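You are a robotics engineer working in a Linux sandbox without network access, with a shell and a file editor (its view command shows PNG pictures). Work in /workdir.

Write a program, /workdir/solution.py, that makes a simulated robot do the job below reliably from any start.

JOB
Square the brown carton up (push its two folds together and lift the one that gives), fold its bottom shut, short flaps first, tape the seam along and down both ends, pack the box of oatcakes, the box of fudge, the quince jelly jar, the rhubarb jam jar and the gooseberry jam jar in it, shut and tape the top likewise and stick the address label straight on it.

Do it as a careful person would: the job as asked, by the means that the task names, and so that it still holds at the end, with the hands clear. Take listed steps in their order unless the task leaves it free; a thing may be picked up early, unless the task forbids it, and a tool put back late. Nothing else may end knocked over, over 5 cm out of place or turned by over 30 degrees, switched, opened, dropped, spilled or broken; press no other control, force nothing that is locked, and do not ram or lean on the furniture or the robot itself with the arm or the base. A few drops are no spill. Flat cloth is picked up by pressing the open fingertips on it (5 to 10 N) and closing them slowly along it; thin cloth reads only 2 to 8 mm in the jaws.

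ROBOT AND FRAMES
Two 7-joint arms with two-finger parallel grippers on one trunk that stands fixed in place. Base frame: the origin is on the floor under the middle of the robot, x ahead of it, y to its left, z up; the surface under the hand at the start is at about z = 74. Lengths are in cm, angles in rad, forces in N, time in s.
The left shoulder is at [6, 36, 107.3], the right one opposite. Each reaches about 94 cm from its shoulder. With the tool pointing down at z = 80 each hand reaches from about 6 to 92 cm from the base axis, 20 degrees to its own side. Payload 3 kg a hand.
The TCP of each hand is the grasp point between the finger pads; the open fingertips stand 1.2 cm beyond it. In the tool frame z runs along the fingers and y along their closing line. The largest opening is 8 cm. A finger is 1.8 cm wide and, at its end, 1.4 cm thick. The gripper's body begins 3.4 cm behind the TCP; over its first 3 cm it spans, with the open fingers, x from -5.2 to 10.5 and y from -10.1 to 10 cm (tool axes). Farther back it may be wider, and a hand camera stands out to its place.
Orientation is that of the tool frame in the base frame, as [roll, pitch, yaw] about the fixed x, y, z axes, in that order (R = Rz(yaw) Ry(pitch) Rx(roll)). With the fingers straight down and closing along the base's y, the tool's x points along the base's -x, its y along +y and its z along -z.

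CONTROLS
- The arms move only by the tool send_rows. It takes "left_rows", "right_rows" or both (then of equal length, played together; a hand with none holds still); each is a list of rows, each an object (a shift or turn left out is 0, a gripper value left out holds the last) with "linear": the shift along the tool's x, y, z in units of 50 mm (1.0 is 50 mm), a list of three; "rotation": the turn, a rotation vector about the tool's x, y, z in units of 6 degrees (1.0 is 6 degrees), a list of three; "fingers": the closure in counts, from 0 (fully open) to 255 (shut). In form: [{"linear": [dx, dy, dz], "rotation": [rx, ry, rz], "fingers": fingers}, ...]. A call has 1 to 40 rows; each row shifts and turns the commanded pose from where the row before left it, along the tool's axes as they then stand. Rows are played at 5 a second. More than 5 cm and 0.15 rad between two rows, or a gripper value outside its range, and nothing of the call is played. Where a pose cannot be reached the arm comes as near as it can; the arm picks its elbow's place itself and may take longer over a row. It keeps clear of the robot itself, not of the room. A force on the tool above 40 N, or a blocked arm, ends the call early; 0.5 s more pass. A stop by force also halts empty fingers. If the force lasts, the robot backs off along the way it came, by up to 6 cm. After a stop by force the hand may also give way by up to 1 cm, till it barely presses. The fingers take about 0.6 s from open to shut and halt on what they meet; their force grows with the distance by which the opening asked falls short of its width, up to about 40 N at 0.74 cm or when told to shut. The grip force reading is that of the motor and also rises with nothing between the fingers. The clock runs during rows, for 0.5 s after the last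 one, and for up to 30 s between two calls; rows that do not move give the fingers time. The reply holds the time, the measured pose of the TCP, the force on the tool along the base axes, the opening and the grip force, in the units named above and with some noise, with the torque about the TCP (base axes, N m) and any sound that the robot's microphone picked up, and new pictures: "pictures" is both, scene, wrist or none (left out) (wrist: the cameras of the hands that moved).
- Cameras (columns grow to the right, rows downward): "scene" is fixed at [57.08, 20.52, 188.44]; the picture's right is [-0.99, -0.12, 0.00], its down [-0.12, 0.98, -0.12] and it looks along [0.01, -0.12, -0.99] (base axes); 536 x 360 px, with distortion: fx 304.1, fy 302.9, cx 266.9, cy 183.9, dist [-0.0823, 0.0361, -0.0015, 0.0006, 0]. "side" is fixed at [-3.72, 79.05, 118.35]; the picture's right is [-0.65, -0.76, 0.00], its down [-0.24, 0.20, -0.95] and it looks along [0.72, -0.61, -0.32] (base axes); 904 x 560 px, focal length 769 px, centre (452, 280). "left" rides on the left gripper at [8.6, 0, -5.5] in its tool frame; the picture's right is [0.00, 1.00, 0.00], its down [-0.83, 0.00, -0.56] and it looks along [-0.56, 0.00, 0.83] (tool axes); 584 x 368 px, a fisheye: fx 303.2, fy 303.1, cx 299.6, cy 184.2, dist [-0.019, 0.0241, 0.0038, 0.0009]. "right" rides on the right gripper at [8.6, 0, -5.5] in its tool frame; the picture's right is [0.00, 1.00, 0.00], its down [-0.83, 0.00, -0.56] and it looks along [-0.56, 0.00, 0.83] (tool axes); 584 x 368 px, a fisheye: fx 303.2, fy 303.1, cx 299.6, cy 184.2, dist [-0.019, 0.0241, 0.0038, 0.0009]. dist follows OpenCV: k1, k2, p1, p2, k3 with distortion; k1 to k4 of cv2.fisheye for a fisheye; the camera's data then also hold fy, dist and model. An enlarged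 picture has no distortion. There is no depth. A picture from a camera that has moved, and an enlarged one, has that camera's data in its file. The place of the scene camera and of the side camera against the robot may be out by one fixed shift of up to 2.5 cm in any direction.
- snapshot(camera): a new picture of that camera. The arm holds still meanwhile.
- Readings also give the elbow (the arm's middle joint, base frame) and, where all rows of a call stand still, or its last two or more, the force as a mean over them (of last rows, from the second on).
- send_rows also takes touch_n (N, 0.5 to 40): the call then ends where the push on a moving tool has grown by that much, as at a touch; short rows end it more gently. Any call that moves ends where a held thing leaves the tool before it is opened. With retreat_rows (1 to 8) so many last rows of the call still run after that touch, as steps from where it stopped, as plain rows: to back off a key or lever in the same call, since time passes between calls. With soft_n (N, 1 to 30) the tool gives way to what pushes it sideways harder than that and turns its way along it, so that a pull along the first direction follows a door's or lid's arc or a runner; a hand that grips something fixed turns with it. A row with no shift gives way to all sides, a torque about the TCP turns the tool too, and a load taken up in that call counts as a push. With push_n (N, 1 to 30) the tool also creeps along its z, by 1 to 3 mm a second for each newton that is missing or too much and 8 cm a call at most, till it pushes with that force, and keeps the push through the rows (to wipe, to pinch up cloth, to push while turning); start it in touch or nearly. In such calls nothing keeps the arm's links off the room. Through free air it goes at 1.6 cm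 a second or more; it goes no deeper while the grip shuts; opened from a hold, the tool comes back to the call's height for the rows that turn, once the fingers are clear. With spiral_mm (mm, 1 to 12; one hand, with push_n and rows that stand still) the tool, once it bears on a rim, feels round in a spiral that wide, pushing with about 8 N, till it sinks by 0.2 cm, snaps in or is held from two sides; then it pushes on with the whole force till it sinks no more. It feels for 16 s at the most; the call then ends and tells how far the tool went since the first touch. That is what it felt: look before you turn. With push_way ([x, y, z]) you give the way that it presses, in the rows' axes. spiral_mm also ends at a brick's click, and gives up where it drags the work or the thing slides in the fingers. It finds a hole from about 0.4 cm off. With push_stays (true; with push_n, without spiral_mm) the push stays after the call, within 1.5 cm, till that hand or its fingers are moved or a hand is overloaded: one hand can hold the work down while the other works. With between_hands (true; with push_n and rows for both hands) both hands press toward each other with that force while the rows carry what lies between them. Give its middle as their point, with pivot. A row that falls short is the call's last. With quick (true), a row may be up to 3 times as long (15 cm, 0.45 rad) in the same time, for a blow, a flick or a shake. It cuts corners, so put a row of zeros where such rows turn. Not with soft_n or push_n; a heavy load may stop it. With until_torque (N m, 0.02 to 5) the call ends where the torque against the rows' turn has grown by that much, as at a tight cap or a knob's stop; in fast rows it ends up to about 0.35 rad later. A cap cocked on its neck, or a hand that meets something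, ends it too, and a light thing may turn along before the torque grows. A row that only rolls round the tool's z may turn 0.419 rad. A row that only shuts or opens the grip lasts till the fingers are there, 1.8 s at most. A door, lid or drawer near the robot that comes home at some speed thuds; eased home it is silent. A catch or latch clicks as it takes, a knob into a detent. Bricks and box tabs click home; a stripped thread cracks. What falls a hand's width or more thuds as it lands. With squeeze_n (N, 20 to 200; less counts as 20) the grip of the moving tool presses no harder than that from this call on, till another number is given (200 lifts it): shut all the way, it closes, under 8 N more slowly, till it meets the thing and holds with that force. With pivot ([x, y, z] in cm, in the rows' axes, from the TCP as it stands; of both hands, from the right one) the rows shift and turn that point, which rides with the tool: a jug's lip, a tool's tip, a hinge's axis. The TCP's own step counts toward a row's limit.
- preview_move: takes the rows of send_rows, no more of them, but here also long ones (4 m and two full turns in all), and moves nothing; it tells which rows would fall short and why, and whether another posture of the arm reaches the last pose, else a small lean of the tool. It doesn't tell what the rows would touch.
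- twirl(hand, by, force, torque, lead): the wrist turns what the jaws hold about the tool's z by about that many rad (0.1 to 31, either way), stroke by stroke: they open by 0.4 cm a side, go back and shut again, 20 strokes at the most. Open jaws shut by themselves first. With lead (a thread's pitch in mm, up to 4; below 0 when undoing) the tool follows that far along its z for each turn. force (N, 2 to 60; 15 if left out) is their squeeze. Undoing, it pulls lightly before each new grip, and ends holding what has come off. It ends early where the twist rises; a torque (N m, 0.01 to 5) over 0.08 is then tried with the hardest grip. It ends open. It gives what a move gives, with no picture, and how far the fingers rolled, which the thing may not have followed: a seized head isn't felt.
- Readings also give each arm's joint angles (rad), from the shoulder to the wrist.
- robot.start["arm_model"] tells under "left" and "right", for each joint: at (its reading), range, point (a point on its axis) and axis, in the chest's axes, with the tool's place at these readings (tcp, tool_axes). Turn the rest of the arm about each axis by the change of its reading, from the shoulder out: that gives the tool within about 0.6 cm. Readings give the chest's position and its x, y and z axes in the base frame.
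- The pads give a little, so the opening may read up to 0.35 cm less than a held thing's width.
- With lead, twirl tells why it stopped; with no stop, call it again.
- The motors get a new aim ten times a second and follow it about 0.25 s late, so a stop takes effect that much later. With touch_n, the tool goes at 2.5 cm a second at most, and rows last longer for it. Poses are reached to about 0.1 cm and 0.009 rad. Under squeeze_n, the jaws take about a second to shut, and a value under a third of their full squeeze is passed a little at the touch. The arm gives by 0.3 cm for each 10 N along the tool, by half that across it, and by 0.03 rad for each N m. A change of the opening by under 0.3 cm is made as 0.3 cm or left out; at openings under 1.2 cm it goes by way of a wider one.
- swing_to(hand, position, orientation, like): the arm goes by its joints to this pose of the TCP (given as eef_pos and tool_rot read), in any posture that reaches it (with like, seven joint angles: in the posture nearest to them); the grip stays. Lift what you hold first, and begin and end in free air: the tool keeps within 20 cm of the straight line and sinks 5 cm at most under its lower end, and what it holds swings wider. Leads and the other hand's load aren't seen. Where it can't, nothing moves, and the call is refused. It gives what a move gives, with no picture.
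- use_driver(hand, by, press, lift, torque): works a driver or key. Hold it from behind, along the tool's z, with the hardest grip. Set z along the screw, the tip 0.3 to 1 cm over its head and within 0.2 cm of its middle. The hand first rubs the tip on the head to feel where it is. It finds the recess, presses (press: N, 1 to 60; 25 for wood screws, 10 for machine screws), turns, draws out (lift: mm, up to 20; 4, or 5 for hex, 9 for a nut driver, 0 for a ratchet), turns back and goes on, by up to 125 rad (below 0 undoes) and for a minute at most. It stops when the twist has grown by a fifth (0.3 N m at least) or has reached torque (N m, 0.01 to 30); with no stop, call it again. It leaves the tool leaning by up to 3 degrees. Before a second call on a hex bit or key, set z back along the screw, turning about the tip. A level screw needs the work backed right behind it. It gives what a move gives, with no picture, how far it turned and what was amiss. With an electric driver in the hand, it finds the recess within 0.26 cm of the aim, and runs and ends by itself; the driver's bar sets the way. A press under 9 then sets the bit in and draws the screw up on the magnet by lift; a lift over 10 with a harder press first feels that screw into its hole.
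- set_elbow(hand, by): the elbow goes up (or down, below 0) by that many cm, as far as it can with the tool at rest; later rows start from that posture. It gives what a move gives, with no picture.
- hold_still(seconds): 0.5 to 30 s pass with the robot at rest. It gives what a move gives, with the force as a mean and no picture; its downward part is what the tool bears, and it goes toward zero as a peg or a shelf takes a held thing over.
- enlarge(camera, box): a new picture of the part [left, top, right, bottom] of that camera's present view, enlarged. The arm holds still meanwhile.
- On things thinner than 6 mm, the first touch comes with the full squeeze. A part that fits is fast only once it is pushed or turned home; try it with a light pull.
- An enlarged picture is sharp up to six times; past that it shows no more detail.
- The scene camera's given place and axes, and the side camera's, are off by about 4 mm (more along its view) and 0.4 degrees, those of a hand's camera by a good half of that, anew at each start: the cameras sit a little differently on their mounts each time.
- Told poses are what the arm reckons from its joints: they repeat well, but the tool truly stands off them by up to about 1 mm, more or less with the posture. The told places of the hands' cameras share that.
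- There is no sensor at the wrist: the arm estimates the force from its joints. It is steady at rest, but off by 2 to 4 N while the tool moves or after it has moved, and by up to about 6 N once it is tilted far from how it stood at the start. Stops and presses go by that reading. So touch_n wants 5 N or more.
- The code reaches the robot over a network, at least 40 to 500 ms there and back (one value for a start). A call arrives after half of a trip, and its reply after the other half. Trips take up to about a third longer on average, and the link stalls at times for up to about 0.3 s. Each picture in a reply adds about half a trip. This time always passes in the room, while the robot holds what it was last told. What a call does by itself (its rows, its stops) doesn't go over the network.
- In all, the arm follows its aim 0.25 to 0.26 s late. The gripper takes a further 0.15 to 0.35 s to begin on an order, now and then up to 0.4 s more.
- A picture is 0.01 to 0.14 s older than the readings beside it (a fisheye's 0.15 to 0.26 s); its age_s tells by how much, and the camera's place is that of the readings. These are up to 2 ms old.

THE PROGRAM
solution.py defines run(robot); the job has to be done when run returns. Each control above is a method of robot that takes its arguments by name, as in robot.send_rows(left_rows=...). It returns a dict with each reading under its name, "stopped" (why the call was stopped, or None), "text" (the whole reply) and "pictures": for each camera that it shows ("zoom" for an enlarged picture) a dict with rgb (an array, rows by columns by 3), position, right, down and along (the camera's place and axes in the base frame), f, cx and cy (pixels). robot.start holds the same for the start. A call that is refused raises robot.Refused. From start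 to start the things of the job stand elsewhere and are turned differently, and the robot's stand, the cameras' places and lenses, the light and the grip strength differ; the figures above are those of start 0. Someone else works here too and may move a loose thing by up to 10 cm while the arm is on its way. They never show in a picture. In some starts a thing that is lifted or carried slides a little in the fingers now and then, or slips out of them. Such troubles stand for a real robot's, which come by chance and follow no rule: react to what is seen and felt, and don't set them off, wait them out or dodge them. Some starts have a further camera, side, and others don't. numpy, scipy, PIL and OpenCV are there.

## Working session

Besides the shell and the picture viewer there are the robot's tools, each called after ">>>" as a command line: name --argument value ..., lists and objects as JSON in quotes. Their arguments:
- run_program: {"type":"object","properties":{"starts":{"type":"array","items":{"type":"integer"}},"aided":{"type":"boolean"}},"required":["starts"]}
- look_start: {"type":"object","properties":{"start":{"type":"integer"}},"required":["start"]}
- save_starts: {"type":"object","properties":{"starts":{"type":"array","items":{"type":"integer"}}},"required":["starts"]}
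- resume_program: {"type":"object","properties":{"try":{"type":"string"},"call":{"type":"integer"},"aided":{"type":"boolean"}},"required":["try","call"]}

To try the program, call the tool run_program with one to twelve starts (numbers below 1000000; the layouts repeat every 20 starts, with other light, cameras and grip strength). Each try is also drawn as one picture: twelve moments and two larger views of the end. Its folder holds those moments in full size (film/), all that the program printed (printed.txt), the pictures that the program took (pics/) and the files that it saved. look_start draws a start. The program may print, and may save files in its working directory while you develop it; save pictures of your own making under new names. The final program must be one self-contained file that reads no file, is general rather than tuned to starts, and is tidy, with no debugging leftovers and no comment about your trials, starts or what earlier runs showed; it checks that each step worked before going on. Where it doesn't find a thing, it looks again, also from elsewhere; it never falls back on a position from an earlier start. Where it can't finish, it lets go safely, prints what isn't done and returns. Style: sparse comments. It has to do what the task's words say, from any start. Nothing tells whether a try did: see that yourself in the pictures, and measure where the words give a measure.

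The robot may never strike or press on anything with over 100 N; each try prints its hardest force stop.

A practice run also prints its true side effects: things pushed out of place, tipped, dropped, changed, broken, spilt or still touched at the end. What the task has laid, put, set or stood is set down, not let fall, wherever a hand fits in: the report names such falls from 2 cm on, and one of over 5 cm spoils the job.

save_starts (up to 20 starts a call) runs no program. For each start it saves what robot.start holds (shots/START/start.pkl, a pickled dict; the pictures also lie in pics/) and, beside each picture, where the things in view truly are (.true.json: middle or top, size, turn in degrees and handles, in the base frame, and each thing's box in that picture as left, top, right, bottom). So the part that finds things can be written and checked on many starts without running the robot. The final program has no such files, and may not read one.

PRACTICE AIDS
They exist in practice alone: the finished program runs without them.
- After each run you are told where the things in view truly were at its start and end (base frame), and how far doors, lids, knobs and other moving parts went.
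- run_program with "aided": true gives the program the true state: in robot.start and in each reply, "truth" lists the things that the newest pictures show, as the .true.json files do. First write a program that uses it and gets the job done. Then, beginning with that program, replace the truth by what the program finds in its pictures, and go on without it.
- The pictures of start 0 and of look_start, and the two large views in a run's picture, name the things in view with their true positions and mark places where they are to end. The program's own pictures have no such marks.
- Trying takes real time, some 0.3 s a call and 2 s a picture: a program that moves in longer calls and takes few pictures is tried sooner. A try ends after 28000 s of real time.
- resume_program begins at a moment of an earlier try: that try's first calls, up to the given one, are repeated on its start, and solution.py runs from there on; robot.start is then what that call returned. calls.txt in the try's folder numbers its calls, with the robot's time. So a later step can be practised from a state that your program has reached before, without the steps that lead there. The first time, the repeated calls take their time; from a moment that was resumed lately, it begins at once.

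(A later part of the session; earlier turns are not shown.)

View /tmp/m.png

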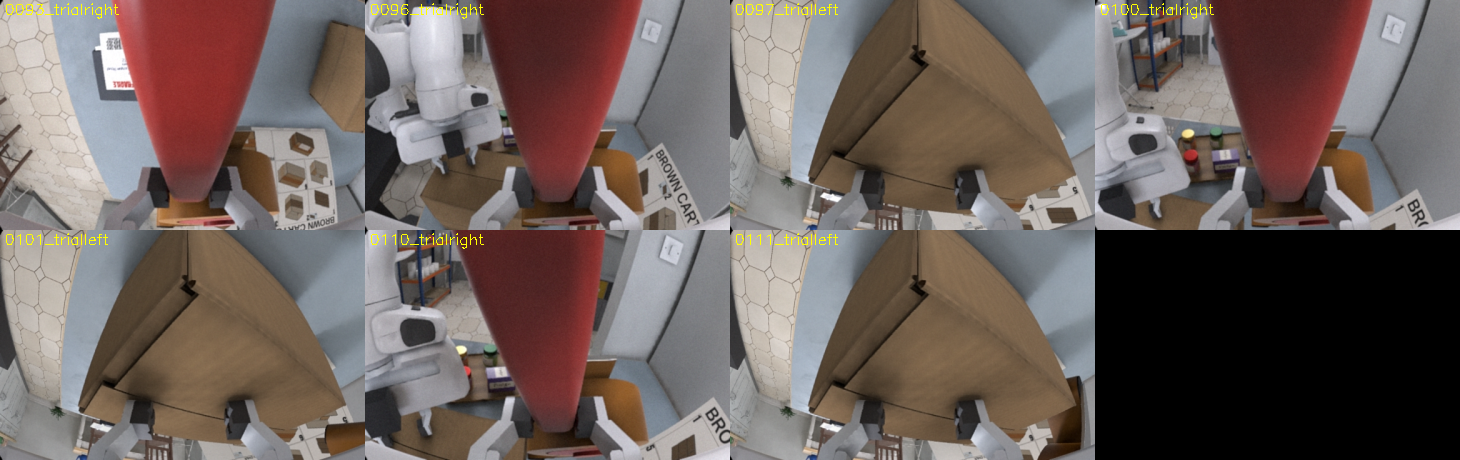

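```bash
cd /workdir; wc -l src/*.py dev/*.py; cat src/core.py
```

```text
  213 src/core.py
  608 src/job.py
  327 src/sight.py
    7 dev/build.py
  117 dev/harness.py
  299 dev/job_ctx3.py
   20 dev/kin.py
  195 dev/lib.py
   13 dev/mont.py
   16 dev/shots.py
   38 dev/smoke.py
   20 dev/stand.py
    7 dev/truths.py
   13 dev/vis.py
    1 dev/whole.py
 1894 total
"""Erect, tape, pack, close and label a carton with two arms. Lengths in cm, angles in degrees."""
import math
from collections import Counter

import cv2
import numpy as np
from scipy.spatial.transform import Rotation

X, Y, Z = np.eye(3)
SIDE = {"left": 1, "right": -1}
TABLE = 74.0
OPEN, SHUT = 8.0, 0.0


class Trouble(Exception):
    """A step did not work."""


class Slip(Trouble):
    """The held thing left the fingers."""


def vec(*values):
    return np.array(values, float)


def unit(v):
    return np.asarray(v, float) / np.linalg.norm(v)


def sin(angle):
    return math.sin(math.radians(angle))


def cos(angle):
    return math.cos(math.radians(angle))


def way(heading):
    return vec(cos(heading), sin(heading), 0)


def wrap(angle, period=360):
    return (angle + period / 2) % period - period / 2


def rot(axis, angle):
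    return Rotation.from_rotvec(unit(axis) * math.radians(angle)).as_matrix()


def rotvec(matrix):
    return Rotation.from_matrix(matrix).as_rotvec()


def frame(z, x):
    z = unit(z)
    x = unit(x - z * (x @ z))
    return np.column_stack([x, np.cross(z, x), z])


def leaning(out, tilt=0.0):
    """Tool axes: fingers down, camera towards `out`, the wrist leaning that way by `tilt`."""
    return frame(-Z * cos(tilt) - out * sin(tilt), out * cos(tilt) - Z * sin(tilt))


def placed(point, axes, spot, opening=None):
    """The pose that puts `spot` (tool frame) at `point`."""
    return point - axes @ spot, axes, opening


class Chain:
    """Kinematics of one arm, used to choose postures that are far from the joint limits."""

    def __init__(self, model, chest):
        self.rest = vec(*model["at"])
        self.low, self.high = np.array(model["range"]).T
        self.points = np.array(model["point"]) + chest
        self.axes = np.array([unit(a) for a in model["axis"]])
        self.tcp = vec(*model["tcp"]) + chest
        u, _, v = np.linalg.svd(np.array(model["tool_axes"]).T)
        self.tool = u @ v
        self.skew = [np.cross(np.eye(3), a) for a in self.axes]

    def forward(self, q):
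        turn, shift = np.eye(3), np.zeros(3)
        points, axes = np.empty((7, 3)), np.empty((7, 3))
        for i, (angle, k) in enumerate(zip(q - self.rest, self.skew)):
            points[i], axes[i] = turn @ self.points[i] + shift, turn @ self.axes[i]
            turn = turn @ (np.eye(3) + math.sin(angle) * k + (1 - math.cos(angle)) * k @ k)
            shift = points[i] - turn @ self.points[i]
        return turn @ self.tcp + shift, turn @ self.tool, points, axes

    def solve(self, position, axes, q):
        middle, half = (self.low + self.high) / 2, (self.high - self.low) / 2
        for i in range(60):
            p, r, points, joints = self.forward(q)
            miss = np.r_[(position - p) / 30, rotvec(axes @ r.T)]
            jacobian = np.r_[np.cross(joints, p - points).T / 30, joints.T]
            inverse = jacobian.T @ np.linalg.inv(jacobian @ jacobian.T + 1e-3 * np.eye(6))
            change = inverse @ miss
            if i < 48:
                strain = ((q - middle) / half) ** 5
                strain[2] += 0.15 * q[2]
                change -= 0.5 * (np.eye(7) - inverse @ jacobian) @ strain
            q = np.clip(q + change * min(1, 0.4 / (np.abs(change).max() + 1e-9)), self.low, self.high)
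        return 100 * np.abs(miss).max() + (((q - middle) / half) ** 6).sum() / 6 + 0.075 * q[2] ** 2, q

    def posture(self, position, axes):
        """Elbow-up joint angles for a pose."""
        wrist = position - 21 * axes[:, 2] - self.points[0]
        azimuth = math.atan2(wrist[1], wrist[0]) * np.sign(self.axes[0][2])
        seeds = [vec(azimuth, 0.2, 0, 2.2, j5, 1.0, j7) for j5, j7 in ((0, 0.5), (0, -2), (1.5, -1), (-1.5, -1))]
        return min((self.solve(position, axes, q) for q in seeds), key=lambda found: found[0])[1]


class Arms:
    """The robot's controls in terms of poses: (position, tool axes, opening or None)."""

    def __init__(self, robot, models):
        self.robot = robot
        self.state = robot.start
        self.heard = Counter()
        self.chains = {h: Chain(models[h], vec(*robot.start["chest position"])) for h in SIDE}
        self.aim = {h: self.pose(h) for h in SIDE}

    def pose(self, hand):
        axes = Rotation.from_euler("xyz", self.state[hand + "_tool_rot"]).as_matrix()
        return vec(*self.state[hand + "_eef_pos"]), axes

    def force(self, hand):
        return vec(*self.state[hand + "_ft_force"])

    def width(self, hand):
        return self.state[hand + "_width"]

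    def note(self, reply):
        self.state = reply
        for line in reply["text"].splitlines():
            if line.startswith("heard:"):
                self.heard.update(line[6:].replace(",", " ").split())
        return reply

    @staticmethod
    def trouble(reply):
        return (Slip if "left the tool" in reply["stopped"] else Trouble)(reply["stopped"])

    def rows(self, paths, step, turn):
        rows, trail = {h: [] for h in paths}, {h: [self.aim[h]] for h in paths}
        for poses in zip(*paths.values()):
            count = 1
            for hand, (position, axes, _) in zip(paths, poses):
                p, r = trail[hand][-1]
                need = max(np.linalg.norm(position - p) / step, np.linalg.norm(rotvec(r.T @ axes)) / turn)
                count = max(count, math.ceil(need - 1e-6))
            for hand, (position, axes, opening) in zip(paths, poses):
                p, r = trail[hand][-1]
                shift, twist = (position - p) / count, rotvec(r.T @ axes) / count
                for _ in range(count):
                    row = {"linear": list(r.T @ shift / 5), "rotation": list(twist / math.radians(6))}
                    if opening is not None:
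                        row["fingers"] = int(round(255 * (1 - min(max(opening, 0), OPEN) / OPEN)))
                    p, r = p + shift, r @ Rotation.from_rotvec(twist).as_matrix()
                    rows[hand].append(row)
                    trail[hand].append((p, r))
        return rows, trail

    def move(self, paths, step=4.0, turn=0.14, **options):
        """Go straight through the poses given for each hand. True if a touch ended the move."""
        rows, trail = self.rows(paths, step, turn)
        total = len(next(iter(rows.values())))
        for first in range(0, total, 40):
            reply = self.note(self.robot.send_rows(**{h + "_rows": rows[h][first:first + 40] for h in rows}, **options))
            if reply["stopped"]:
                for hand in paths:
                    self.aim[hand] = self.pose(hand)
                if "touch_n" in options and not any(w in reply["stopped"] for w in ("passed its limit", "left the tool")):
                    return True
                raise self.trouble(reply)
            for hand in paths:
                self.aim[hand] = trail[hand][min(first + 40, total)]
                (p, r), (aimed, axes) = self.pose(hand), self.aim[hand]
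                if np.linalg.norm(p - aimed) > 2.2 or np.linalg.norm(rotvec(r.T @ axes)) > 0.15:
                    self.aim[hand] = p, r
                    raise Trouble(f"the {hand} hand did not get where it was sent")
        return False

    def go(self, hand, *poses, **options):
        return self.move({hand: poses}, **options)

    def shifted(self, hand, shift, opening=None):
        return self.aim[hand][0] + shift, self.aim[hand][1], opening

    def grip(self, hand, opening, **options):
        self.go(hand, *[self.shifted(hand, 0, opening)] * 2, **options)
        return self.width(hand)

    def swing(self, hand, pose):
        """A move through free air that also resets the arm's posture; by rows where the arm finds no such way."""
        position, axes = pose[:2]
        target = {"position": list(position), "orientation": list(Rotation.from_matrix(axes).as_euler("xyz")),
                  "like": list(self.chains[hand].posture(position, axes))}
        for share in (0.25, 0.35, 0.5, 1):
            try:
                reply = self.note(self.robot.swing_to(hand=hand, **target))
            except self.robot.Refused:
                p, r = self.aim[hand]
                turn = Rotation.from_rotvec(rotvec(r.T @ axes) * share).as_matrix()
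                self.go(hand, (p + (position - p) * share, r @ turn, None))
                continue
            self.aim[hand] = self.pose(hand)
            if reply["stopped"]:
                raise self.trouble(reply)
            return
```

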